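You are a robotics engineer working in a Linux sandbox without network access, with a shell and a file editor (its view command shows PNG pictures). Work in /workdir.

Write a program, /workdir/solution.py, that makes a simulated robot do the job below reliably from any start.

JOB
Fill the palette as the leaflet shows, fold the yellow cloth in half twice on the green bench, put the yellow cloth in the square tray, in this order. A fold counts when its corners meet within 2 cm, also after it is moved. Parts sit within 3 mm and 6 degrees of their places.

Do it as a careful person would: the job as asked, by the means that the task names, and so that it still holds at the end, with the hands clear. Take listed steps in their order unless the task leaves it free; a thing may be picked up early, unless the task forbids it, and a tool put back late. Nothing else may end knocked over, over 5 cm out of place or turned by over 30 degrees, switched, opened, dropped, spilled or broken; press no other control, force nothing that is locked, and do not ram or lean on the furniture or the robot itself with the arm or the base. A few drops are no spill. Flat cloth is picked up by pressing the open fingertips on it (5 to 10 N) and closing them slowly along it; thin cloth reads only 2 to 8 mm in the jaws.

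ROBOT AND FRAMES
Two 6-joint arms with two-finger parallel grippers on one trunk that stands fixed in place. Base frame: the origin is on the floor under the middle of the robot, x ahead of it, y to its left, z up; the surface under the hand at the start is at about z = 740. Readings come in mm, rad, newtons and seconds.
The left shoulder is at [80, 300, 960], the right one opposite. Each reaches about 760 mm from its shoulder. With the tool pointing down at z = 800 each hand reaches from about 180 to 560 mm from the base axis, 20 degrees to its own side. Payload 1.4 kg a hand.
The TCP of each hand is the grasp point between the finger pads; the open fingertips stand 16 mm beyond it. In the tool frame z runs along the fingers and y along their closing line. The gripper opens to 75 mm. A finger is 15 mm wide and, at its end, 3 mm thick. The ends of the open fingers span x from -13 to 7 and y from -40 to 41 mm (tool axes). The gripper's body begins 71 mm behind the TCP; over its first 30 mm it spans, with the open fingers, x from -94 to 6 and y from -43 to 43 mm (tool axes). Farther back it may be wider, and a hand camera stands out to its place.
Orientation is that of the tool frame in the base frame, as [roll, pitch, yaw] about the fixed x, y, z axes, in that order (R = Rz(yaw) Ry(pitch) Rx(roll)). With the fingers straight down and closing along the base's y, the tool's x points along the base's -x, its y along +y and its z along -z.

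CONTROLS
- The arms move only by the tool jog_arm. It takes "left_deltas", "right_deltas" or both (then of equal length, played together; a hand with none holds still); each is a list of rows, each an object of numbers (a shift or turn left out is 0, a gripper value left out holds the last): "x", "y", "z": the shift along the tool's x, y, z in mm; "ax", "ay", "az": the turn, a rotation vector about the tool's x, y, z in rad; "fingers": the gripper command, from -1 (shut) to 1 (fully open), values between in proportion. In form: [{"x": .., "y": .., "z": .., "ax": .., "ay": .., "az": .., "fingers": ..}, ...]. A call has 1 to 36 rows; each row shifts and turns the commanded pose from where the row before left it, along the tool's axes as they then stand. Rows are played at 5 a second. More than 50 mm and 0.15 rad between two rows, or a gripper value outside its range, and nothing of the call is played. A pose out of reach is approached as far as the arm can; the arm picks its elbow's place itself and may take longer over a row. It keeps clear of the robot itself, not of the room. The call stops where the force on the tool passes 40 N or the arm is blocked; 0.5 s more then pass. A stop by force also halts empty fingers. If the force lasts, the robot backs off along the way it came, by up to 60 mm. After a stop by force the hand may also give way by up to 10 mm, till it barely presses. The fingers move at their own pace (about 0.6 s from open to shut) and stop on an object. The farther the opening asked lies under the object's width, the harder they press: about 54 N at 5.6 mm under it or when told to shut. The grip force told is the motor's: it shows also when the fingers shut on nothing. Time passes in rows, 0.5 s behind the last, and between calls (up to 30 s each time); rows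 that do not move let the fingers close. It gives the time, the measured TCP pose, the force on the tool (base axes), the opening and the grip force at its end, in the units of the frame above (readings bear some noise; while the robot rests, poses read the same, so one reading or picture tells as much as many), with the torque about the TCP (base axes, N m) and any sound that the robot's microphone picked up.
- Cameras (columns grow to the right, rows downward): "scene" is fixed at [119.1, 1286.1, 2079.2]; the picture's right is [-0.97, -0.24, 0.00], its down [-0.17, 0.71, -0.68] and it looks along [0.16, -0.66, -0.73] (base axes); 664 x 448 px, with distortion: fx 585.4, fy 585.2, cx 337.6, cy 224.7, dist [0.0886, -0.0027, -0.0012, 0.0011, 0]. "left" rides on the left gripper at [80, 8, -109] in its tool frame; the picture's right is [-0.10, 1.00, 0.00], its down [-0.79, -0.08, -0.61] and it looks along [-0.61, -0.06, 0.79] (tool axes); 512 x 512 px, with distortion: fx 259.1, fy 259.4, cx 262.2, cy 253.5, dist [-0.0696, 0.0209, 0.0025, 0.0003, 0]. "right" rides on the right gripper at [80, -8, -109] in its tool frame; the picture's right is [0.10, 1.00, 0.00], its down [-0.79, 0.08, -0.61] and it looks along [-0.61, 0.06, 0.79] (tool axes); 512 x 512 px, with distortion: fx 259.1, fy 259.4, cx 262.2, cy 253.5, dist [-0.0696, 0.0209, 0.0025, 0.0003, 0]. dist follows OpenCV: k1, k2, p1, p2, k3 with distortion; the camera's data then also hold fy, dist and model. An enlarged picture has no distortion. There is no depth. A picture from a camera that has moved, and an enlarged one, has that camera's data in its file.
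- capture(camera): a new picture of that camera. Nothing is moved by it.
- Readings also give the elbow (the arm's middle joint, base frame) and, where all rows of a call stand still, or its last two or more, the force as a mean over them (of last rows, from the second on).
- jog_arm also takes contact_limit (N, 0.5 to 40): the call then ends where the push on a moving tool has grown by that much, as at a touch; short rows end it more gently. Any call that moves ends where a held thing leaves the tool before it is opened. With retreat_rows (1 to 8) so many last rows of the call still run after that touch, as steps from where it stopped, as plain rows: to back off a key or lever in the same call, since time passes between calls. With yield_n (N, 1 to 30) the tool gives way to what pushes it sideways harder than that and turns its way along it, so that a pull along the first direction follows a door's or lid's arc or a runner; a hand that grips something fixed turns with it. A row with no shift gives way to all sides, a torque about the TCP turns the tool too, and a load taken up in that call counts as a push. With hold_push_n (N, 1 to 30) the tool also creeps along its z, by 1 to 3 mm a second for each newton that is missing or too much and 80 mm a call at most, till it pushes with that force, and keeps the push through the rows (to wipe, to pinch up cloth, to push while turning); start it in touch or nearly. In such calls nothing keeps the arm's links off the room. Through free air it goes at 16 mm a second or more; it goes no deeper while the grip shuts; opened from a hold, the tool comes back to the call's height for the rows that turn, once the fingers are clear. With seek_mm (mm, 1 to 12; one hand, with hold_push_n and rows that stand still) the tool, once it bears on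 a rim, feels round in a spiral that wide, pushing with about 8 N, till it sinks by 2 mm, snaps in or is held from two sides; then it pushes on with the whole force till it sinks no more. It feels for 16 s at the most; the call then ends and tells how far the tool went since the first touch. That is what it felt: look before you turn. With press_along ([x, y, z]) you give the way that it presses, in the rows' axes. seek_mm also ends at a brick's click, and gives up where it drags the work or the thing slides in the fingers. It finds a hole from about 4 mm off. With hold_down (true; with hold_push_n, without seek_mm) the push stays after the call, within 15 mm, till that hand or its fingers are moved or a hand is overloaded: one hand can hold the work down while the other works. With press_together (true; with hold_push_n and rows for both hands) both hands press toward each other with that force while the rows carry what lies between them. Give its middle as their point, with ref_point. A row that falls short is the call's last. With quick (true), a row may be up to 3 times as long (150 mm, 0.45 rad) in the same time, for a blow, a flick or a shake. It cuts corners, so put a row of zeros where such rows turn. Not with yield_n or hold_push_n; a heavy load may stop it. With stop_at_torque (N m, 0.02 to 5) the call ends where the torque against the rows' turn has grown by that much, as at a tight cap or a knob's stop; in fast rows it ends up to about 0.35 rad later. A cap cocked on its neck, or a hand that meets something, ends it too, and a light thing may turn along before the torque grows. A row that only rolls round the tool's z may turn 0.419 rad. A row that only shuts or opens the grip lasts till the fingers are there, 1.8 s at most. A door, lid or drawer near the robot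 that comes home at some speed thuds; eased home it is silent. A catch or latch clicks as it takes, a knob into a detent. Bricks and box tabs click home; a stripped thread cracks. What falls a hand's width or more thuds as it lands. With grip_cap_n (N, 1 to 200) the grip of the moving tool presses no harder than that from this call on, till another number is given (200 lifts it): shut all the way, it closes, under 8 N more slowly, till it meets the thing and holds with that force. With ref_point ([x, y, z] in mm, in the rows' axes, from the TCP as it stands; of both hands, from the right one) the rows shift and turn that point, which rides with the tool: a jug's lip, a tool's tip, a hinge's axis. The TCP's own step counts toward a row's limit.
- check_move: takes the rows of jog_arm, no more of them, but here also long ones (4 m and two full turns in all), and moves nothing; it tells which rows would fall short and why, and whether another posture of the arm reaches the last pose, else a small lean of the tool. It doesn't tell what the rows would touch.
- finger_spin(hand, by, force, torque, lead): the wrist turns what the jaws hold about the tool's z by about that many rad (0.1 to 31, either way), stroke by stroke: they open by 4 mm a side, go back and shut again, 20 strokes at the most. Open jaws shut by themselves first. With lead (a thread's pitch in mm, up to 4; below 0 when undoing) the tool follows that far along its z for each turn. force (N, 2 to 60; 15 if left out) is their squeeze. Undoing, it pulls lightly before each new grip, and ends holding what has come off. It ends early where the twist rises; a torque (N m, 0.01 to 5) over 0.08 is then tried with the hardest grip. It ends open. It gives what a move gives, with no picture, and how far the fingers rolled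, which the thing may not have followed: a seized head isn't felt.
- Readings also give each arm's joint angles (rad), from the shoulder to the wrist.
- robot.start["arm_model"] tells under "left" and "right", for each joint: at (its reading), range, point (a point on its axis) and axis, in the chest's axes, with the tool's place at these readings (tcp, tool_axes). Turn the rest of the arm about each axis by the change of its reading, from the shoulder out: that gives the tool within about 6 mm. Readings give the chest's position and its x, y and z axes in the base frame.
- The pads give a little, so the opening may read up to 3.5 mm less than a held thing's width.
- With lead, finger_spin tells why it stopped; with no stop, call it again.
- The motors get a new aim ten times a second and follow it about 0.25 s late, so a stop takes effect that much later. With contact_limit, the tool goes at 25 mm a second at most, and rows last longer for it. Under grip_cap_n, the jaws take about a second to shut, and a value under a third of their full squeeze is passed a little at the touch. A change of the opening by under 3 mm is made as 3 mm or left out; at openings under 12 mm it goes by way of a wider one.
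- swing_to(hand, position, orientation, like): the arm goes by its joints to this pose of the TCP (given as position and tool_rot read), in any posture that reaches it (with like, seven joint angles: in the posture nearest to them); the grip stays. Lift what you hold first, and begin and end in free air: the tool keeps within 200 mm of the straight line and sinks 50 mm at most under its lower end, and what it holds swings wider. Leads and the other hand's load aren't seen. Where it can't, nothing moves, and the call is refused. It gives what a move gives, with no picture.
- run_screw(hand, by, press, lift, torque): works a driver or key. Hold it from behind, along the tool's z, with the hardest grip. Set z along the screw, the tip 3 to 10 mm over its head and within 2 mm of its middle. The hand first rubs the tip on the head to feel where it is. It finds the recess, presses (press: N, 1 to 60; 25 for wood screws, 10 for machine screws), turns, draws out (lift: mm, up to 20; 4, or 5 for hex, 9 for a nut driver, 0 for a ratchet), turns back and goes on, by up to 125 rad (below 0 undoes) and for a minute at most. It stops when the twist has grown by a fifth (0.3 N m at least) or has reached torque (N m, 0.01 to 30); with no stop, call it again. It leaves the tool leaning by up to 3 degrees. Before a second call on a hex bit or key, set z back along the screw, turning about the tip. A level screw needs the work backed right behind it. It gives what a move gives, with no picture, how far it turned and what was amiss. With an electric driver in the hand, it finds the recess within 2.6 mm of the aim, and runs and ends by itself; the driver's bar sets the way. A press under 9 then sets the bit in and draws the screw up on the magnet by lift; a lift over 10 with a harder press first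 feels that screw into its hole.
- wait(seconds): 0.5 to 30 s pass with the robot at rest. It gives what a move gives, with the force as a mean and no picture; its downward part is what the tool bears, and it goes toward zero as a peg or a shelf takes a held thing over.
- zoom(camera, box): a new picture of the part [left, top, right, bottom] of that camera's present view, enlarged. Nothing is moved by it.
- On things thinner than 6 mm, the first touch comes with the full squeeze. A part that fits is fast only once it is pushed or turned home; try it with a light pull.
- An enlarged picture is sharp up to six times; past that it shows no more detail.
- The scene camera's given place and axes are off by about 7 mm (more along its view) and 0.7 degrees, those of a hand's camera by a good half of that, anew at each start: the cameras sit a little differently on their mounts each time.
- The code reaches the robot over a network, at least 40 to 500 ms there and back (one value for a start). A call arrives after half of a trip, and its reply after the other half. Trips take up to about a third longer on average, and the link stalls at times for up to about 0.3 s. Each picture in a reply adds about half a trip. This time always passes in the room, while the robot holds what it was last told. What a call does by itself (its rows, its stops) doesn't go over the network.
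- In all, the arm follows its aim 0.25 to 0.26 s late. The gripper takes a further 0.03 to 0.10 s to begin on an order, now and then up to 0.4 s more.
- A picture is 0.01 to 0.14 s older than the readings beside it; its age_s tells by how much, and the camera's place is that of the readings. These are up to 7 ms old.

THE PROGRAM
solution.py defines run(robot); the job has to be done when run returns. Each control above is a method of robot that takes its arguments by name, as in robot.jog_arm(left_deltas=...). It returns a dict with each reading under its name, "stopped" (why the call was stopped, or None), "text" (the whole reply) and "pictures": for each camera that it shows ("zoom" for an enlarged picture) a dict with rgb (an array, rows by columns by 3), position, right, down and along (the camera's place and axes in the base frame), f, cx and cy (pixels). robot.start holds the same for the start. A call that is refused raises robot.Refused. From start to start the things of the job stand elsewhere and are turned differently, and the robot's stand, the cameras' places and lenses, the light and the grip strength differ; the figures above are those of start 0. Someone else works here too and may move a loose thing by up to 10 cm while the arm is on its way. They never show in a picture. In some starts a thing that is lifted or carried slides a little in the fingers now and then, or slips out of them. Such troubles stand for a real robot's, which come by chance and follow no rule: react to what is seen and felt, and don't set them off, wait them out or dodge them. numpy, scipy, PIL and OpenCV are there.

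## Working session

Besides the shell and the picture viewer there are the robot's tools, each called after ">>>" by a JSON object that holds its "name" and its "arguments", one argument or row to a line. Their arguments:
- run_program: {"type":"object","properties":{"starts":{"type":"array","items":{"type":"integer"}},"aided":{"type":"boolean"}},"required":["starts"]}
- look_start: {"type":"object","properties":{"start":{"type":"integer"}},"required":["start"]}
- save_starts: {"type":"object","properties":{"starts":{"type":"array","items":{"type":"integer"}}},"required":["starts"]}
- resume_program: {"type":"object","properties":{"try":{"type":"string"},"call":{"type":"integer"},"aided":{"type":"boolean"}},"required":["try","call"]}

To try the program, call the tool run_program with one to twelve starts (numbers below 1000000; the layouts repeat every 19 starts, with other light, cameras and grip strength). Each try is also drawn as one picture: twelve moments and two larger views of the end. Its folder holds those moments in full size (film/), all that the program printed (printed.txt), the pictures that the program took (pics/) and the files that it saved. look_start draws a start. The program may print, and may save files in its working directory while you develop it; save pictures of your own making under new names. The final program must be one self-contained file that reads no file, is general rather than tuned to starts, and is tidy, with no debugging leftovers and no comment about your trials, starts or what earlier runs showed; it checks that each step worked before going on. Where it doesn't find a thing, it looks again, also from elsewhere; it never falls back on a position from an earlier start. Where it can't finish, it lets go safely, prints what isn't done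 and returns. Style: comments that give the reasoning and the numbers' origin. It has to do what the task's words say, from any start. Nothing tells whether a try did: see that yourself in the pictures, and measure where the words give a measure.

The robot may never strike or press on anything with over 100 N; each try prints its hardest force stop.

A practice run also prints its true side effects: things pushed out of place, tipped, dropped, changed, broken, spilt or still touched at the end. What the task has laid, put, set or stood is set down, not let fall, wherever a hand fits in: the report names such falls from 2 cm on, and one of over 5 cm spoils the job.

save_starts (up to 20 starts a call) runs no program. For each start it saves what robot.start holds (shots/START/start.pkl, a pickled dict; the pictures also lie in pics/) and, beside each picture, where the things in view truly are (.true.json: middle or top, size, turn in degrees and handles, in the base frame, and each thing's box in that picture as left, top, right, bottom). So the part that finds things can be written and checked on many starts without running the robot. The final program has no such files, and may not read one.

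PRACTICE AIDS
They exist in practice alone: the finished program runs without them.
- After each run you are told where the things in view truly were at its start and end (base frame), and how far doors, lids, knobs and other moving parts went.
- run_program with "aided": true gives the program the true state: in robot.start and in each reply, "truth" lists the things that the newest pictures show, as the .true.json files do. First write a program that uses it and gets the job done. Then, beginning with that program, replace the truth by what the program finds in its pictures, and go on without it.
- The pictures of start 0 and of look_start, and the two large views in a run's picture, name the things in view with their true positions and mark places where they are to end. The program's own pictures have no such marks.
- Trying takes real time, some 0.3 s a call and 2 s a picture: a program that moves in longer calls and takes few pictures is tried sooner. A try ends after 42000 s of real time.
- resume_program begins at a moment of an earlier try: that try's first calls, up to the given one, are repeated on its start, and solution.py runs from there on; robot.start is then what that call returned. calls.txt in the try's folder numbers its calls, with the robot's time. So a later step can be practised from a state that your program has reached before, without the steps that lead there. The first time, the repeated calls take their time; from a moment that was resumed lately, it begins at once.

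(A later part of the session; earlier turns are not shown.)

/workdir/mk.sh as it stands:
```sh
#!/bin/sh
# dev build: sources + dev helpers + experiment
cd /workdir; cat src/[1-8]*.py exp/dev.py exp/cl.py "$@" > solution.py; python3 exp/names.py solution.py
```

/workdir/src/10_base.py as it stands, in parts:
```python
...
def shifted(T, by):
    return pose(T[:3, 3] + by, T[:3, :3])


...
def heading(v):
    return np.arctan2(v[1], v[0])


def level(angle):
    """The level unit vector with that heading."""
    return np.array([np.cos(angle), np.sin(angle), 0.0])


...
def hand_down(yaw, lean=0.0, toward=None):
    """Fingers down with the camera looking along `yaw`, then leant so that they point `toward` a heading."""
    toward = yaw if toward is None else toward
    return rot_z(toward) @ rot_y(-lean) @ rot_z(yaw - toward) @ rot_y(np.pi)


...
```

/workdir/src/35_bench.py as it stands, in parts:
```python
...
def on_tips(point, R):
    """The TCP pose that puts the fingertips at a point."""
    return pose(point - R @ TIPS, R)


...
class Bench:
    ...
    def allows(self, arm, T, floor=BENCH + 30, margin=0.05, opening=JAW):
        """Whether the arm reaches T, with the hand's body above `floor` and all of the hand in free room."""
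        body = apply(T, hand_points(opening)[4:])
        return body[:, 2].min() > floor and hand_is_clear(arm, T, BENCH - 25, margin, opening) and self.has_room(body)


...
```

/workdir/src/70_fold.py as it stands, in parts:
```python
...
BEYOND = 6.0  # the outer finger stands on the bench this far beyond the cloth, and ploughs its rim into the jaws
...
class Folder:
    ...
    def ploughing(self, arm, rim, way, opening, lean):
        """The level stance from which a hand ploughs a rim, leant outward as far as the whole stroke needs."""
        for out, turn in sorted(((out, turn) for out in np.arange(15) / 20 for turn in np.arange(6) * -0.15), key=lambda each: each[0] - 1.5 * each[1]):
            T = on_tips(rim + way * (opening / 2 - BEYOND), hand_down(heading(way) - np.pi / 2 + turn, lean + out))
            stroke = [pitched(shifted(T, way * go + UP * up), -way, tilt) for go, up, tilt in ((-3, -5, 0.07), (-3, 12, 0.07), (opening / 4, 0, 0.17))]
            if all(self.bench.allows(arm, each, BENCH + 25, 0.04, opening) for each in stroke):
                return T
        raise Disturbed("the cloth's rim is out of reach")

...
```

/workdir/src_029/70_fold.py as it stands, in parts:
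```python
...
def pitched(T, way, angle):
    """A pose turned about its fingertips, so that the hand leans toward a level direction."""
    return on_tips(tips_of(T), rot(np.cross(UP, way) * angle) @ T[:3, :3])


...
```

```bash
cd /workdir; python3 - <<'E'
p='src/70_fold.py'; s=open(p).read()
a=s.index("            T = on_tips(rim + way * (opening / 2 - BEYOND), hand_down(heading(way) - np.pi / 2 + turn"); b=s.index("            if all(self.bench.allows(arm, each")
s=s[:a]+'''            closing = level(heading(way) + turn)
            T = on_tips(rim + closing * (opening / 2 - BEYOND + 6 * turn), hand_down(heading(closing) - np.pi / 2, lean + out))
            # Under the push, the hand may give some millimetres toward the robot.
            stroke = [pitched(shifted(T, closing * go + [-5, 0, up]), -closing, tilt) for go, up, tilt in ((-3, -5, 0.07), (-3, 12, 0.07), (opening / 4, 0, 0.17))]
'''+s[b:]
open(p,'w').write(s)
E
./mk.sh exp/e19.py; python3 exp/t5.py 029:9:-33 029:9:-33:0.12 029:9:-33:-0.12 029:9:-9  | grep -v "room\|home\|^9\|tray\|PLOUGH 38"; DX=-20 python3 exp/t5.py 029:9:-33 029:9:-9 | grep -v "room\|home\|^9\|tray\|PLOUGH 38"
```

```text
names ok
  PLOUGH 40 slid [ 2.9  9.2 -1.7] w 4 lean 0.4 -0.3 [[0, 0, 0], [0, 0,
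  PLOUGH 40 slid [ 1.8  9.3 -1.6] w 4 lean 0.55 -0.18 [[0, 0, 0], [0, 
  PLOUGH 40 slid [ 5.4  8.2 -1.6] w 4 lean 0.3 -0.57 [[0, 0, 0], [0, 0
  PLOUGH 40 slid [ 0.   9.6 -1.8] w 4 lean 0.35 0.0 [[0, 0, 0], [0, 0,
   fold2 ok 55 {'gap': (15, 34), 'wrist': (226, 31), 'x': (162, 24)}
   fold2 ok 55 {'gap': (17, 34), 'wrist': (227, 31), 'x': (167, 24)}
   fold2 ok 54 {'gap': (14, 34), 'wrist': (224, 29), 'x': (161, 24)}
   fold2 ok 57 {'gap': (22, 34), 'wrist': (233, 32), 'x': (169, 24)}
  PLOUGH 40 slid [ 5.7  8.1 -1.7] w 4 lean 0.3 -0.6 [[0, 0, 0], [0, 0,
  PLOUGH 40 slid [ 1.6  9.5 -1.7] w 4 lean 0.25 -0.15 [[0, 0, 0], [0, 
   fold2 ok 56 {'gap': (9, 34), 'wrist': (220, 32), 'x': (161, 24)}
   fold2 ok 56 {'gap': (19, 34), 'wrist': (230, 33), 'x': (159, 24)}
```

>>> {"name": "run_program", "arguments": {
  "starts": [0,2,4,6,7,9,10,12,14,19,21,28],
  "aided": true
}}

```text
start 0: the program ran to its end; ended at 282 s after 206 calls; force stops 0; side effects: quay tray was pushed out of place; quay cloth is still touched; picture: runs/033_start0/film.png
truly, at the start (base frame, mm): china palette middle [254.0, 324.0, 748.0], turned -87.0 degrees; yellow paint pan middle [501.0, 333.0, 749.0], turned 176.0 degrees; orange paint pan middle [309.0, 170.0, 749.0], turned 100.0 degrees; red paint pan middle [450.0, 298.0, 758.0], turned 0.0 degrees; purple paint pan middle [443.0, 368.0, 758.0], turned 105.0 degrees; blue paint pan middle [463.0, 200.0, 755.0], turned -171.0 degrees; green paint pan middle [395.0, 299.0, 758.0], turned 86.0 degrees; brown paint pan middle [467.0, 443.0, 758.0], turned 19.0 degrees; black paint pan middle [366.0, 158.0, 749.0], turned -22.0 degrees; yellow cloth middle [393.0, 13.0, 759.0], its own corners [[321.0, 6.0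, 741.0], [405.0, -57.0, 741.0], [456.0, -59.0, 741.0], [457.0, 156.0, 741.0]], 27% lying open; green bench top [550.0, 250.0, 740.0], turned -90.0 degrees; square tray top [305.0, -291.0, 745.0], turned -82.0 degrees; pan board middle [415.0, 330.0, 744.0], turned -90.0 degrees; square tray middle [305.0, -291.0, 755.0], turned -82.0 degrees
truly, at the end (base frame, mm): china palette middle [254.0, 324.0, 748.0], turned -87.0 degrees; yellow paint pan middle [501.0, 333.0, 749.0], turned 176.0 degrees; orange paint pan middle [274.0, 384.0, 765.0], turned 90.0 degrees; red paint pan middle [450.0, 298.0, 758.0], turned 0.0 degrees; purple paint pan middle [443.0, 368.0, 758.0], turned 105.0 degrees; blue paint pan middle [278.0, 344.0, 765.0], turned -94.0 degrees; green paint pan middle [395.0, 299.0, 758.0], turned 86.0 degrees; brown paint pan middle [467.0, 443.0, 758.0], turned 19.0 degrees; black paint pan middle [281.0, 296.0, 765.0], turned 91.0 degrees; yellow cloth middle [342.0, 11.0, 745.0], its own corners [[287.0, 159.0, 748.0], [277.0, -91.0, 761.0], [279.0, -93.0, 761.0], [308.0, 162.0, 741.0]], 42% lying open; green bench top [550.0, 250.0, 740.0], turned -90.0 degrees; square tray middle [364.0, -310.0, 755.0], turned -90.0 degrees; pan board middle [415.0, 330.0, 744.0], turned -90.0 degrees
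rounds 1 fold1 [ 8. 19.] True call 158 1389
EXC Disturbed("the jaws don't catch the cloth") [('main', 2323), ('fold_again', 2123), ('plough', 2105)]
real 2446 281.6

start 2: the program ran to its end; ended at 390 s after 270 calls; force stops 0; side effects: none; picture: runs/033_start2/film.png
truly, at the start (base frame, mm): china palette middle [308.0, 375.0, 748.0], turned -95.0 degrees; yellow paint pan middle [577.0, 383.0, 749.0], turned 132.0 degrees; orange paint pan middle [397.0, 215.0, 749.0], turned -163.0 degrees; red paint pan middle [500.0, 348.0, 758.0], turned 0.0 degrees; purple paint pan middle [479.0, 419.0, 758.0], turned -91.0 degrees; blue paint pan middle [472.0, 226.0, 749.0], turned -121.0 degrees; green paint pan middle [441.0, 356.0, 758.0], turned 65.0 degrees; brown paint pan middle [548.0, 498.0, 754.0], turned 169.0 degrees; black paint pan middle [314.0, 205.0, 749.0], turned 27.0 degrees; yellow cloth middle [431.0, 45.0, 760.0], its own corners [[369.0, 46.0, 741.0], [443.0, -25.0, 741.0], [477.0, -25.0, 741.0], [461.0, 190.0, 741.0]], 28% lying open; green bench top [600.0, 300.0, 740.0], turned -90.0 degrees; square tray top [325.0, -214.0, 745.0], turned -85.0 degrees; square tray middle [325.0, -214.0, 755.0], turned -85.0 degrees; pan board middle [465.0, 380.0, 744.0], turned -90.0 degrees
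truly, at the end (base frame, mm): china palette middle [308.0, 375.0, 748.0], turned -95.0 degrees; yellow paint pan middle [577.0, 383.0, 749.0], turned 132.0 degrees; orange paint pan middle [338.0, 433.0, 765.0], turned -90.0 degrees; red paint pan middle [500.0, 348.0, 758.0], turned 0.0 degrees; purple paint pan middle [479.0, 419.0, 758.0], turned -91.0 degrees; blue paint pan middle [472.0, 226.0, 749.0], turned -121.0 degrees; green paint pan middle [441.0, 356.0, 758.0], turned 65.0 degrees; brown paint pan middle [548.0, 498.0, 754.0], turned 169.0 degrees; black paint pan middle [335.0, 388.0, 765.0], turned 89.0 degrees; yellow cloth middle [342.0, -216.0, 749.0], its own corners [[276.0, -136.0, 748.0], [282.0, -132.0, 755.0], [276.0, -144.0, 761.0], [272.0, -137.0, 746.0]], 26% lying open; green bench top [600.0, 300.0, 740.0], turned -90.0 degrees; square tray top [341.0, -219.0, 745.0], turned -87.0 degrees; square tray middle [341.0, -219.0, 755.0], turned -87.0 degrees; painted wood block middle [470.0, -300.0, 563.0], turned -90.0 degrees; pan board middle [465.0, 380.0, 744.0], turned -90.0 degrees
rounds 1 fold1 [15. 20.] True call 165 1632
fold2 1.0 30 32 [ 6. 16. 18. 18. 18. 19.] call 219 3082
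pat [ 5. 14. 18. 19. 19. 20.]
tray [ 4. 10. 13. 14. 15. 17.] call 263
home [ 5. 10. 14. 15. 15. 17.] [-13.   3.]
real 3501 389.9

start 4: the program ran to its end; ended at 422 s after 271 calls; force stops 0; side effects: quay tray was pushed out of place; quay cloth is still touched; picture: runs/033_start4/film.png
truly, at the start (base frame, mm): china palette middle [256.0, 243.0, 748.0], turned -97.0 degrees; yellow paint pan middle [438.0, 207.0, 758.0], turned -149.0 degrees; orange paint pan middle [380.0, 185.0, 758.0], turned -90.0 degrees; red paint pan middle [449.0, 107.0, 749.0], turned -100.0 degrees; purple paint pan middle [349.0, 408.0, 756.0], turned 135.0 degrees; blue paint pan middle [530.0, 308.0, 749.0], turned -5.0 degrees; green paint pan middle [380.0, 311.0, 758.0], turned 0.0 degrees; brown paint pan middle [406.0, 375.0, 758.0], turned 38.0 degrees; black paint pan middle [384.0, 113.0, 749.0], turned -75.0 degrees; yellow cloth middle [333.0, -68.0, 763.0], its own corners [[260.0, -47.0, 741.0], [304.0, -156.0, 741.0], [362.0, -157.0, 741.0], [400.0, 37.0, 742.0]], 24% lying open; green bench top [550.0, 200.0, 740.0], turned -90.0 degrees; square tray top [307.0, -304.0, 745.0], turned -88.0 degrees; pan board middle [415.0, 280.0, 744.0], turned -90.0 degrees; square tray middle [307.0, -304.0, 755.0], turned -88.0 degrees
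truly, at the end (base frame, mm): china palette middle [256.0, 243.0, 748.0], turned -97.0 degrees; yellow paint pan middle [438.0, 207.0, 758.0], turned -149.0 degrees; orange paint pan middle [380.0, 185.0, 758.0], turned -90.0 degrees; red paint pan middle [292.0, 300.0, 765.0], turned -90.0 degrees; purple paint pan middle [349.0, 408.0, 756.0], turned 135.0 degrees; blue paint pan middle [530.0, 308.0, 749.0], turned -5.0 degrees; green paint pan middle [380.0, 311.0, 758.0], turned 0.0 degrees; brown paint pan middle [406.0, 375.0, 758.0], turned 38.0 degrees; black paint pan middle [283.0, 258.0, 765.0], turned -90.0 degrees; yellow cloth middle [369.0, -72.0, 744.0], its own corners [[308.0, 72.0, 767.0], [301.0, -190.0, 750.0], [317.0, -213.0, 770.0], [299.0, 83.0, 741.0]], 47% lying open; green bench top [550.0, 200.0, 740.0], turned -90.0 degrees; square tray top [360.0, -367.0, 745.0], turned -91.0 degrees; square tray middle [360.0, -367.0, 755.0], turned -91.0 degrees
rounds 4 fold1 [ 6. 33.] True call 246 3030
EXC Disturbed('a pose is out of reach') [('main', 2323), ('fold_again', 2121), ('move', 311), ('move_both', 306), ('play', 275)]
real 3432 422.3

start 6: the program ran to its end; ended at 367 s after 241 calls; force stops 0; side effects: none; picture: runs/033_start6/film.png
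truly, at the start (base frame, mm): china palette middle [308.0, 319.0, 748.0], turned -83.0 degrees; yellow paint pan middle [583.0, 380.0, 749.0], turned 164.0 degrees; orange paint pan middle [419.0, 216.0, 749.0], turned -5.0 degrees; red paint pan middle [509.0, 373.0, 758.0], turned 118.0 degrees; purple paint pan middle [517.0, 426.0, 758.0], turned -71.0 degrees; blue paint pan middle [560.0, 216.0, 749.0], turned -49.0 degrees; green paint pan middle [430.0, 411.0, 758.0], turned 0.0 degrees; brown paint pan middle [503.0, 499.0, 758.0], turned 125.0 degrees; black paint pan middle [433.0, 314.0, 758.0], turned 170.0 degrees; yellow cloth middle [404.0, 81.0, 760.0], its own corners [[336.0, 107.0, 741.0], [390.0, 15.0, 741.0], [444.0, -7.0, 741.0], [530.0, 174.0, 741.0]], 25% lying open; green bench top [600.0, 300.0, 740.0], turned -90.0 degrees; square tray top [339.0, -134.0, 745.0], turned -94.0 degrees; square tray middle [339.0, -134.0, 755.0], turned -94.0 degrees; pan board middle [465.0, 380.0, 744.0], turned -90.0 degrees
truly, at the end (base frame, mm): china palette middle [308.0, 319.0, 748.0], turned -83.0 degrees; yellow paint pan middle [583.0, 380.0, 749.0], turned 164.0 degrees; orange paint pan middle [419.0, 216.0, 749.0], turned -5.0 degrees; red paint pan middle [509.0, 373.0, 758.0], turned 118.0 degrees; purple paint pan middle [517.0, 426.0, 758.0], turned -71.0 degrees; blue paint pan middle [560.0, 216.0, 749.0], turned -49.0 degrees; green paint pan middle [430.0, 411.0, 758.0], turned 0.0 degrees; brown paint pan middle [503.0, 499.0, 758.0], turned 125.0 degrees; black paint pan middle [433.0, 314.0, 758.0], turned 170.0 degrees; yellow cloth middle [343.0, -134.0, 749.0], its own corners [[282.0, -48.0, 747.0], [284.0, -46.0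, 754.0], [278.0, -63.0, 763.0], [279.0, -49.0, 746.0]], 27% lying open; green bench top [600.0, 300.0, 740.0], turned -90.0 degrees; square tray top [343.0, -139.0, 745.0], turned -94.0 degrees; square tray middle [343.0, -139.0, 755.0], turned -94.0 degrees; pan board middle [465.0, 380.0, 744.0], turned -90.0 degrees
rounds 1 fold1 [12. 51.] True call 143 1452
fold2 1.0 42 32 [11. 15. 15. 54. 55. 56.] call 192 2537
pat [10. 14. 15. 55. 57. 58.]
tray [ 3.  8. 10. 20. 22. 22.] call 234
home [ 3.  8. 10. 20. 22. 22.] [-6.  1.]
real 3101 366.7

start 7: the program ran to its end; ended at 364 s after 209 calls; force stops 0; side effects: quay tray was pushed out of place; picture: runs/033_start7/film.png
truly, at the start (base frame, mm): china palette middle [255.0, 320.0, 748.0], turned -90.0 degrees; yellow paint pan middle [425.0, 325.0, 758.0], turned -51.0 degrees; orange paint pan middle [317.0, 171.0, 749.0], turned -30.0 degrees; red paint pan middle [441.0, 168.0, 749.0], turned -30.0 degrees; purple paint pan middle [347.0, 429.0, 758.0], turned 177.0 degrees; blue paint pan middle [531.0, 336.0, 749.0], turned 86.0 degrees; green paint pan middle [367.0, 355.0, 758.0], turned 16.0 degrees; brown paint pan middle [484.0, 436.0, 758.0], turned -150.0 degrees; black paint pan middle [384.0, 149.0, 749.0], turned -83.0 degrees; yellow cloth middle [395.0, 17.0, 760.0], its own corners [[338.0, 48.0, 741.0], [375.0, -58.0, 741.0], [427.0, -63.0, 742.0], [515.0, 122.0, 741.0]], 28% lying open; green bench top [550.0, 250.0, 740.0], turned -90.0 degrees; square tray top [301.0, -227.0, 745.0], turned -81.0 degrees; square tray middle [301.0, -227.0, 755.0], turned -81.0 degrees; pan board middle [413.0, 334.0, 744.0], turned -91.0 degrees
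truly, at the end (base frame, mm): china palette middle [255.0, 320.0, 748.0], turned -90.0 degrees; yellow paint pan middle [425.0, 325.0, 758.0], turned -51.0 degrees; orange paint pan middle [281.0, 378.0, 765.0], turned -90.0 degrees; red paint pan middle [280.0, 335.0, 765.0], turned -92.0 degrees; purple paint pan middle [347.0, 429.0, 758.0], turned 177.0 degrees; blue paint pan middle [531.0, 336.0, 749.0], turned 86.0 degrees; green paint pan middle [367.0, 355.0, 758.0], turned 16.0 degrees; brown paint pan middle [484.0, 436.0, 758.0], turned -150.0 degrees; black paint pan middle [284.0, 296.0, 765.0], turned -86.0 degrees; yellow cloth middle [450.0, 6.0, 744.0], its own corners [[285.0, 147.0, 741.0], [347.0, -76.0, 741.0], [578.0, -129.0, 741.0], [589.0, 163.0, 742.0]], 83% lying open; green bench top [550.0, 250.0, 740.0], turned -90.0 degrees; square tray top [368.0, -308.0, 745.0], turned -91.0 degrees; palette leaflet middle [722.0, 334.0, 873.0], turned -93.0 degrees; pan board middle [413.0, 334.0, 744.0], turned -91.0 degrees; square tray middle [368.0, -308.0, 755.0], turned -91.0 degrees
not flat
real 2101 364.2

start 9: the program ran to its end; ended at 372 s after 261 calls; force stops 0; side effects: none; picture: runs/033_start9/film.png
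truly, at the start (base frame, mm): china palette middle [354.0, 339.0, 748.0], turned -90.0 degrees; yellow paint pan middle [645.0, 393.0, 749.0], turned -19.0 degrees; orange paint pan middle [433.0, 200.0, 749.0], turned -57.0 degrees; red paint pan middle [541.0, 381.0, 758.0], turned -19.0 degrees; purple paint pan middle [480.0, 474.0, 758.0], turned -90.0 degrees; blue paint pan middle [550.0, 285.0, 758.0], turned -90.0 degrees; green paint pan middle [502.0, 204.0, 749.0], turned -137.0 degrees; brown paint pan middle [569.0, 480.0, 758.0], turned -53.0 degrees; black paint pan middle [480.0, 348.0, 758.0], turned -90.0 degrees; yellow cloth middle [432.0, 95.0, 759.0], its own corners [[364.0, 108.0, 741.0], [425.0, 18.0, 741.0], [474.0, 13.0, 741.0], [548.0, 186.0, 743.0]], 24% lying open; green bench top [650.0, 300.0, 740.0], turned -90.0 degrees; square tray top [395.0, -236.0, 745.0], turned -99.0 degrees; pan board middle [515.0, 380.0, 744.0], turned -90.0 degrees; square tray middle [395.0, -236.0, 755.0], turned -99.0 degrees
truly, at the end (base frame, mm): china palette middle [354.0, 339.0, 748.0], turned -90.0 degrees; yellow paint pan middle [645.0, 393.0, 749.0], turned -19.0 degrees; orange paint pan middle [381.0, 395.0, 765.0], turned -90.0 degrees; red paint pan middle [541.0, 381.0, 758.0], turned -19.0 degrees; purple paint pan middle [480.0, 474.0, 758.0], turned -90.0 degrees; blue paint pan middle [550.0, 285.0, 758.0], turned -90.0 degrees; green paint pan middle [381.0, 355.0, 765.0], turned -91.0 degrees; brown paint pan middle [569.0, 480.0, 758.0], turned -53.0 degrees; black paint pan middle [480.0, 348.0, 758.0], turned -90.0 degrees; yellow cloth middle [390.0, -237.0, 750.0], its own corners [[335.0, -160.0, 746.0], [345.0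, -131.0, 752.0], [331.0, -144.0, 751.0], [364.0, -168.0, 746.0]], 28% lying open; green bench top [650.0, 300.0, 740.0], turned -90.0 degrees; square tray top [388.0, -242.0, 745.0], turned -98.0 degrees; square tray middle [388.0, -242.0, 755.0], turned -98.0 degrees; pan board middle [515.0, 380.0, 744.0], turned -90.0 degrees
rounds 1 fold1 [15. 17.] True call 158 1437
fold2 0.4 30 32 [29. 30. 34. 45. 47. 48.] call 212 2891
pat [20. 30. 34. 35. 42. 46.]
tray [16. 20. 30. 31. 41. 43.] call 255
home [17. 19. 30. 31. 41. 42.] [6. 2.]
real 3326 372.3

start 10: the program ran to its end; ended at 421 s after 316 calls; force stops 0; side effects: none; picture: runs/033_start10/film.png
truly, at the start (base frame, mm): china palette middle [360.0, 318.0, 748.0], turned -90.0 degrees; yellow paint pan middle [613.0, 333.0, 753.0], turned -176.0 degrees; orange paint pan middle [447.0, 168.0, 749.0], turned -30.0 degrees; red paint pan middle [640.0, 296.0, 749.0], turned 178.0 degrees; purple paint pan middle [573.0, 380.0, 758.0], turned 86.0 degrees; blue paint pan middle [591.0, 165.0, 749.0], turned -60.0 degrees; green paint pan middle [516.0, 146.0, 749.0], turned 19.0 degrees; brown paint pan middle [479.0, 460.0, 755.0], turned 32.0 degrees; black paint pan middle [474.0, 332.0, 758.0], turned -102.0 degrees; yellow cloth middle [508.0, -8.0, 766.0], its own corners [[425.0, -3.0, 741.0], [488.0, -82.0, 741.0], [539.0, -84.0, 741.0], [587.0, 113.0, 741.0]], 24% lying open; green bench top [650.0, 250.0, 740.0], turned -90.0 degrees; square tray top [422.0, -273.0, 745.0], turned -86.0 degrees; square tray middle [422.0, -273.0, 755.0], turned -86.0 degrees
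truly, at the end (base frame, mm): china palette middle [360.0, 318.0, 748.0], turned -90.0 degrees; yellow paint pan middle [613.0, 333.0, 753.0], turned -176.0 degrees; orange paint pan middle [386.0, 378.0, 765.0], turned -90.0 degrees; red paint pan middle [640.0, 296.0, 749.0], turned 178.0 degrees; purple paint pan middle [573.0, 380.0, 758.0], turned 86.0 degrees; blue paint pan middle [392.0, 333.0, 765.0], turned -116.0 degrees; green paint pan middle [388.0, 292.0, 765.0], turned 94.0 degrees; brown paint pan middle [479.0, 460.0, 755.0], turned 32.0 degrees; black paint pan middle [474.0, 332.0, 758.0], turned -102.0 degrees; yellow cloth middle [414.0, -268.0, 749.0], its own corners [[343.0, -210.0, 747.0], [342.0, -175.0, 757.0], [334.0, -192.0, 757.0], [342.0, -211.0, 746.0]], 29% lying open; green bench top [650.0, 250.0, 740.0], turned -90.0 degrees; square tray top [412.0, -276.0, 745.0], turned -87.0 degrees; square tray middle [412.0, -276.0, 755.0], turned -87.0 degrees; pan board middle [515.0, 330.0, 744.0], turned -90.0 degrees
rounds 1 fold1 [18. 21.] True call 188 1504
fold2 1.0 42 12 [ 5. 16. 43. 44. 51. 52.] call 268 3100
pat [ 4. 13. 42. 43. 51. 52.]
tray [ 2. 18. 23. 24. 36. 37.] call 308
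home [ 2. 19. 22. 23. 36. 38.] [12.  3.]
real 3434 420.7

start 12: the program ran to its end; ended at 335 s after 213 calls; force stops 1, the hardest at 54 N; side effects: quay tray was pushed out of place; picture: runs/033_start12/film.png
truly, at the start (base frame, mm): china palette middle [255.0, 270.0, 748.0], turned -90.0 degrees; yellow paint pan middle [454.0, 303.0, 758.0], turned -136.0 degrees; orange paint pan middle [328.0, 104.0, 749.0], turned -169.0 degrees; red paint pan middle [557.0, 272.0, 749.0], turned 106.0 degrees; purple paint pan middle [368.0, 359.0, 758.0], turned -37.0 degrees; blue paint pan middle [499.0, 251.0, 753.0], turned -172.0 degrees; green paint pan middle [416.0, 96.0, 749.0], turned -173.0 degrees; brown paint pan middle [475.0, 384.0, 758.0], turned 85.0 degrees; black paint pan middle [265.0, 123.0, 749.0], turned -82.0 degrees; yellow cloth middle [399.0, -57.0, 758.0], its own corners [[338.0, -26.0, 741.0], [393.0, -121.0, 741.0], [434.0, -146.0, 741.0], [507.0, 41.0, 742.0]], 25% lying open; green bench top [550.0, 200.0, 740.0], turned -90.0 degrees; square tray top [292.0, -349.0, 745.0], turned -83.0 degrees; square tray middle [292.0, -349.0, 755.0], turned -83.0 degrees; pan board middle [415.0, 280.0, 744.0], turned -90.0 degrees
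truly, at the end (base frame, mm): china palette middle [255.0, 270.0, 748.0], turned -90.0 degrees; yellow paint pan middle [454.0, 303.0, 758.0], turned -136.0 degrees; orange paint pan middle [310.0, 85.0, 749.0], turned 157.0 degrees; red paint pan middle [557.0, 272.0, 749.0], turned 106.0 degrees; blue paint pan middle [499.0, 251.0, 753.0], turned -172.0 degrees; green paint pan middle [287.0, 285.0, 765.0], turned -109.0 degrees; brown paint pan middle [475.0, 384.0, 758.0], turned 85.0 degrees; black paint pan middle [278.0, 242.0, 765.0], turned -90.0 degrees; yellow cloth middle [479.0, 5.0, 748.0], its own corners [[342.0, 97.0, 746.0], [372.0, -132.0, 741.0], [585.0, -125.0, 748.0], [592.0, 94.0, 741.0]], 57% lying open; green bench top [550.0, 200.0, 740.0], turned -90.0 degrees; palette leaflet middle [733.0, 258.0, 873.0], turned -91.0 degrees; square tray middle [363.0, -355.0, 755.0], turned -90.0 degrees; pan board middle [415.0, 280.0, 744.0], turned -90.0 degrees
not flat
real 2485 334.6

start 14: the program ran to its end; ended at 398 s after 257 calls; force stops 0; side effects: none; picture: runs/033_start14/film.png
truly, at the start (base frame, mm): china palette middle [305.0, 358.0, 748.0], turned -90.0 degrees; yellow paint pan middle [477.0, 335.0, 758.0], turned -20.0 degrees; orange paint pan middle [409.0, 321.0, 758.0], turned -132.0 degrees; red paint pan middle [595.0, 449.0, 749.0], turned -150.0 degrees; purple paint pan middle [403.0, 521.0, 758.0], turned -8.0 degrees; blue paint pan middle [503.0, 401.0, 758.0], turned 39.0 degrees; green paint pan middle [436.0, 452.0, 758.0], turned -143.0 degrees; brown paint pan middle [500.0, 524.0, 758.0], turned -90.0 degrees; black paint pan middle [434.0, 251.0, 749.0], turned -42.0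 degrees; yellow cloth middle [472.0, 133.0, 760.0], its own corners [[409.0, 143.0, 741.0], [489.0, 73.0, 741.0], [540.0, 74.0, 741.0], [497.0, 280.0, 742.0]], 28% lying open; green bench top [600.0, 350.0, 740.0], turned -90.0 degrees; square tray top [352.0, -205.0, 745.0], turned -82.0 degrees; pan board middle [465.0, 430.0, 744.0], turned -90.0 degrees; square tray middle [352.0, -205.0, 755.0], turned -82.0 degrees
truly, at the end (base frame, mm): china palette middle [305.0, 358.0, 748.0], turned -90.0 degrees; yellow paint pan middle [477.0, 335.0, 758.0], turned -20.0 degrees; orange paint pan middle [409.0, 321.0, 758.0], turned -132.0 degrees; red paint pan middle [595.0, 449.0, 749.0], turned -150.0 degrees; purple paint pan middle [403.0, 521.0, 758.0], turned -8.0 degrees; blue paint pan middle [503.0, 401.0, 758.0], turned 39.0 degrees; green paint pan middle [436.0, 452.0, 758.0], turned -143.0 degrees; brown paint pan middle [500.0, 524.0, 758.0], turned -90.0 degrees; black paint pan middle [434.0, 251.0, 749.0], turned -42.0 degrees; yellow cloth middle [364.0, -228.0, 754.0], its own corners [[302.0, -174.0, 747.0], [281.0, -157.0, 766.0], [281.0, -177.0, 766.0], [280.0, -175.0, 753.0]], 25% lying open; green bench top [600.0, 350.0, 740.0], turned -90.0 degrees; square tray top [356.0, -214.0, 745.0], turned -82.0 degrees; square tray middle [356.0, -214.0, 755.0], turned -82.0 degrees; pan board middle [465.0, 430.0, 744.0], turned -90.0 degrees
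rounds 1 fold1 [12. 17.] True call 155 1666
fold2 0.4 30 12 [11. 24. 25. 28. 30. 38.] call 197 2934
pat [11. 16. 19. 21. 31. 39.]
tray [14. 19. 22. 24. 28. 32.] call 249
home [13. 20. 22. 23. 28. 33.] [-4.  4.]
real 3544 398.3

start 19: the program ran to its end; ended at 426 s after 247 calls; force stops 0; side effects: none; picture: runs/033_start19/film.png
truly, at the start (base frame, mm): china palette middle [254.0, 324.0, 748.0], turned -87.0 degrees; yellow paint pan middle [501.0, 333.0, 749.0], turned 176.0 degrees; orange paint pan middle [309.0, 170.0, 749.0], turned 100.0 degrees; red paint pan middle [450.0, 298.0, 758.0], turned 0.0 degrees; purple paint pan middle [443.0, 368.0, 758.0], turned 105.0 degrees; blue paint pan middle [463.0, 200.0, 755.0], turned -171.0 degrees; green paint pan middle [395.0, 299.0, 758.0], turned 86.0 degrees; brown paint pan middle [467.0, 443.0, 758.0], turned 19.0 degrees; black paint pan middle [366.0, 158.0, 749.0], turned -22.0 degrees; yellow cloth middle [393.0, 13.0, 759.0], its own corners [[321.0, 6.0, 741.0], [405.0, -57.0, 741.0], [456.0, -59.0, 741.0], [457.0, 156.0, 741.0]], 27% lying open; green bench top [550.0, 250.0, 740.0], turned -90.0 degrees; square tray top [305.0, -291.0, 745.0], turned -82.0 degrees; pan board middle [415.0, 330.0, 744.0], turned -90.0 degrees; square tray middle [305.0, -291.0, 755.0], turned -82.0 degrees
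truly, at the end (base frame, mm): china palette middle [254.0, 324.0, 748.0], turned -87.0 degrees; yellow paint pan middle [501.0, 333.0, 749.0], turned 176.0 degrees; red paint pan middle [450.0, 298.0, 758.0], turned 0.0 degrees; purple paint pan middle [443.0, 368.0, 758.0], turned 105.0 degrees; blue paint pan middle [274.0, 343.0, 765.0], turned -89.0 degrees; green paint pan middle [395.0, 299.0, 758.0], turned 86.0 degrees; brown paint pan middle [467.0, 443.0, 758.0], turned 19.0 degrees; yellow cloth middle [326.0, -291.0, 750.0], its own corners [[245.0, -223.0, 746.0], [247.0, -217.0, 760.0], [242.0, -245.0, 762.0], [259.0, -214.0, 746.0]], 26% lying open; green bench top [550.0, 250.0, 740.0], turned -90.0 degrees; square tray top [327.0, -295.0, 745.0], turned -84.0 degrees; square tray middle [327.0, -295.0, 755.0], turned -84.0 degrees; pan board middle [415.0, 330.0, 744.0], turned -90.0 degrees
rounds 1 fold1 [13. 16.] True call 156 1656
fold2 1.0 30 32 [16. 22. 23. 23. 31. 33.] call 196 2607
pat [15. 19. 21. 22. 31. 34.]
tray [16. 18. 19. 27. 29. 39.] call 240
home [15. 17. 19. 27. 29. 39.] [-23.   1.]
real 3228 425.5

start 21: the program ran to its end; ended at 356 s after 253 calls; force stops 0; side effects: none; picture: runs/033_start21/film.png
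truly, at the start (base frame, mm): china palette middle [308.0, 375.0, 748.0], turned -95.0 degrees; yellow paint pan middle [577.0, 383.0, 749.0], turned 132.0 degrees; orange paint pan middle [397.0, 215.0, 749.0], turned -163.0 degrees; red paint pan middle [500.0, 348.0, 758.0], turned 0.0 degrees; purple paint pan middle [479.0, 419.0, 758.0], turned -91.0 degrees; blue paint pan middle [472.0, 226.0, 749.0], turned -121.0 degrees; green paint pan middle [441.0, 356.0, 758.0], turned 65.0 degrees; brown paint pan middle [548.0, 498.0, 754.0], turned 169.0 degrees; black paint pan middle [314.0, 205.0, 749.0], turned 27.0 degrees; yellow cloth middle [431.0, 45.0, 760.0], its own corners [[369.0, 46.0, 741.0], [443.0, -25.0, 741.0], [477.0, -25.0, 741.0], [461.0, 190.0, 741.0]], 28% lying open; green bench top [600.0, 300.0, 740.0], turned -90.0 degrees; square tray top [325.0, -214.0, 745.0], turned -85.0 degrees; pan board middle [465.0, 380.0, 744.0], turned -90.0 degrees; square tray middle [325.0, -214.0, 755.0], turned -85.0 degrees
truly, at the end (base frame, mm): china palette middle [308.0, 375.0, 748.0], turned -95.0 degrees; yellow paint pan middle [577.0, 383.0, 749.0], turned 132.0 degrees; red paint pan middle [500.0, 348.0, 758.0], turned 0.0 degrees; purple paint pan middle [479.0, 419.0, 758.0], turned -91.0 degrees; blue paint pan middle [472.0, 226.0, 749.0], turned -121.0 degrees; green paint pan middle [441.0, 356.0, 758.0], turned 65.0 degrees; brown paint pan middle [548.0, 498.0, 754.0], turned 169.0 degrees; yellow cloth middle [333.0, -220.0, 749.0], its own corners [[252.0, -146.0, 750.0], [275.0, -129.0, 754.0], [268.0, -156.0, 762.0], [253.0, -147.0, 748.0]], 27% lying open; green bench top [600.0, 300.0, 740.0], turned -90.0 degrees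; square tray top [327.0, -221.0, 745.0], turned -86.0 degrees; square tray middle [327.0, -221.0, 755.0], turned -86.0 degrees; painted wood block middle [470.0, -300.0, 563.0], turned -90.0 degrees; pan board middle [465.0, 380.0, 744.0], turned -90.0 degrees
rounds 1 fold1 [17. 21.] True call 160 1518
fold2 1.0 42 12 [ 7. 20. 26. 27. 37. 44.] call 202 2334
pat [ 5. 19. 25. 29. 41. 46.]
tray [ 2. 22. 22. 29. 29. 29.] call 246
home [ 2. 22. 22. 29. 29. 29.] [1. 5.]
real 2923 356.4

start 28: the program ran to its end; ended at 294 s after 182 calls; force stops 0; side effects: quay tray was pushed out of place; quay cloth is still touched; picture: runs/033_start28/film.png
truly, at the start (base frame, mm): china palette middle [354.0, 339.0, 748.0], turned -90.0 degrees; yellow paint pan middle [645.0, 393.0, 749.0], turned -19.0 degrees; orange paint pan middle [433.0, 200.0, 749.0], turned -57.0 degrees; red paint pan middle [541.0, 381.0, 758.0], turned -19.0 degrees; purple paint pan middle [480.0, 474.0, 758.0], turned -90.0 degrees; blue paint pan middle [550.0, 285.0, 758.0], turned -90.0 degrees; green paint pan middle [502.0, 204.0, 749.0], turned -137.0 degrees; brown paint pan middle [569.0, 480.0, 758.0], turned -53.0 degrees; black paint pan middle [480.0, 348.0, 758.0], turned -90.0 degrees; yellow cloth middle [432.0, 95.0, 759.0], its own corners [[364.0, 108.0, 741.0], [425.0, 18.0, 741.0], [474.0, 13.0, 741.0], [548.0, 186.0, 743.0]], 24% lying open; green bench top [650.0, 300.0, 740.0], turned -90.0 degrees; square tray top [395.0, -236.0, 745.0], turned -99.0 degrees; pan board middle [515.0, 380.0, 744.0], turned -90.0 degrees; square tray middle [395.0, -236.0, 755.0], turned -99.0 degrees
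truly, at the end (base frame, mm): china palette middle [354.0, 339.0, 748.0], turned -90.0 degrees; yellow paint pan middle [645.0, 393.0, 749.0], turned -19.0 degrees; orange paint pan middle [383.0, 396.0, 765.0], turned -91.0 degrees; red paint pan middle [541.0, 381.0, 758.0], turned -19.0 degrees; purple paint pan middle [480.0, 474.0, 758.0], turned -90.0 degrees; blue paint pan middle [550.0, 285.0, 758.0], turned -90.0 degrees; green paint pan middle [382.0, 353.0, 765.0], turned -90.0 degrees; brown paint pan middle [569.0, 480.0, 758.0], turned -53.0 degrees; black paint pan middle [480.0, 348.0, 758.0], turned -90.0 degrees; yellow cloth middle [339.0, -6.0, 744.0], its own corners [[275.0, 145.0, 747.0], [293.0, -106.0, 776.0], [289.0, -116.0, 776.0], [270.0, 150.0, 741.0]], 45% lying open; green bench top [650.0, 300.0, 740.0], turned -90.0 degrees; square tray top [370.0, -302.0, 745.0], turned -90.0 degrees; square tray middle [370.0, -302.0, 755.0], turned -90.0 degrees
rounds 1 fold1 [13. 14.] True call 155 1558
EXC Disturbed("the cloth isn't where it was") [('main', 2323), ('fold_again', 2123), ('plough', 2094)]
real 2162 293.6
```

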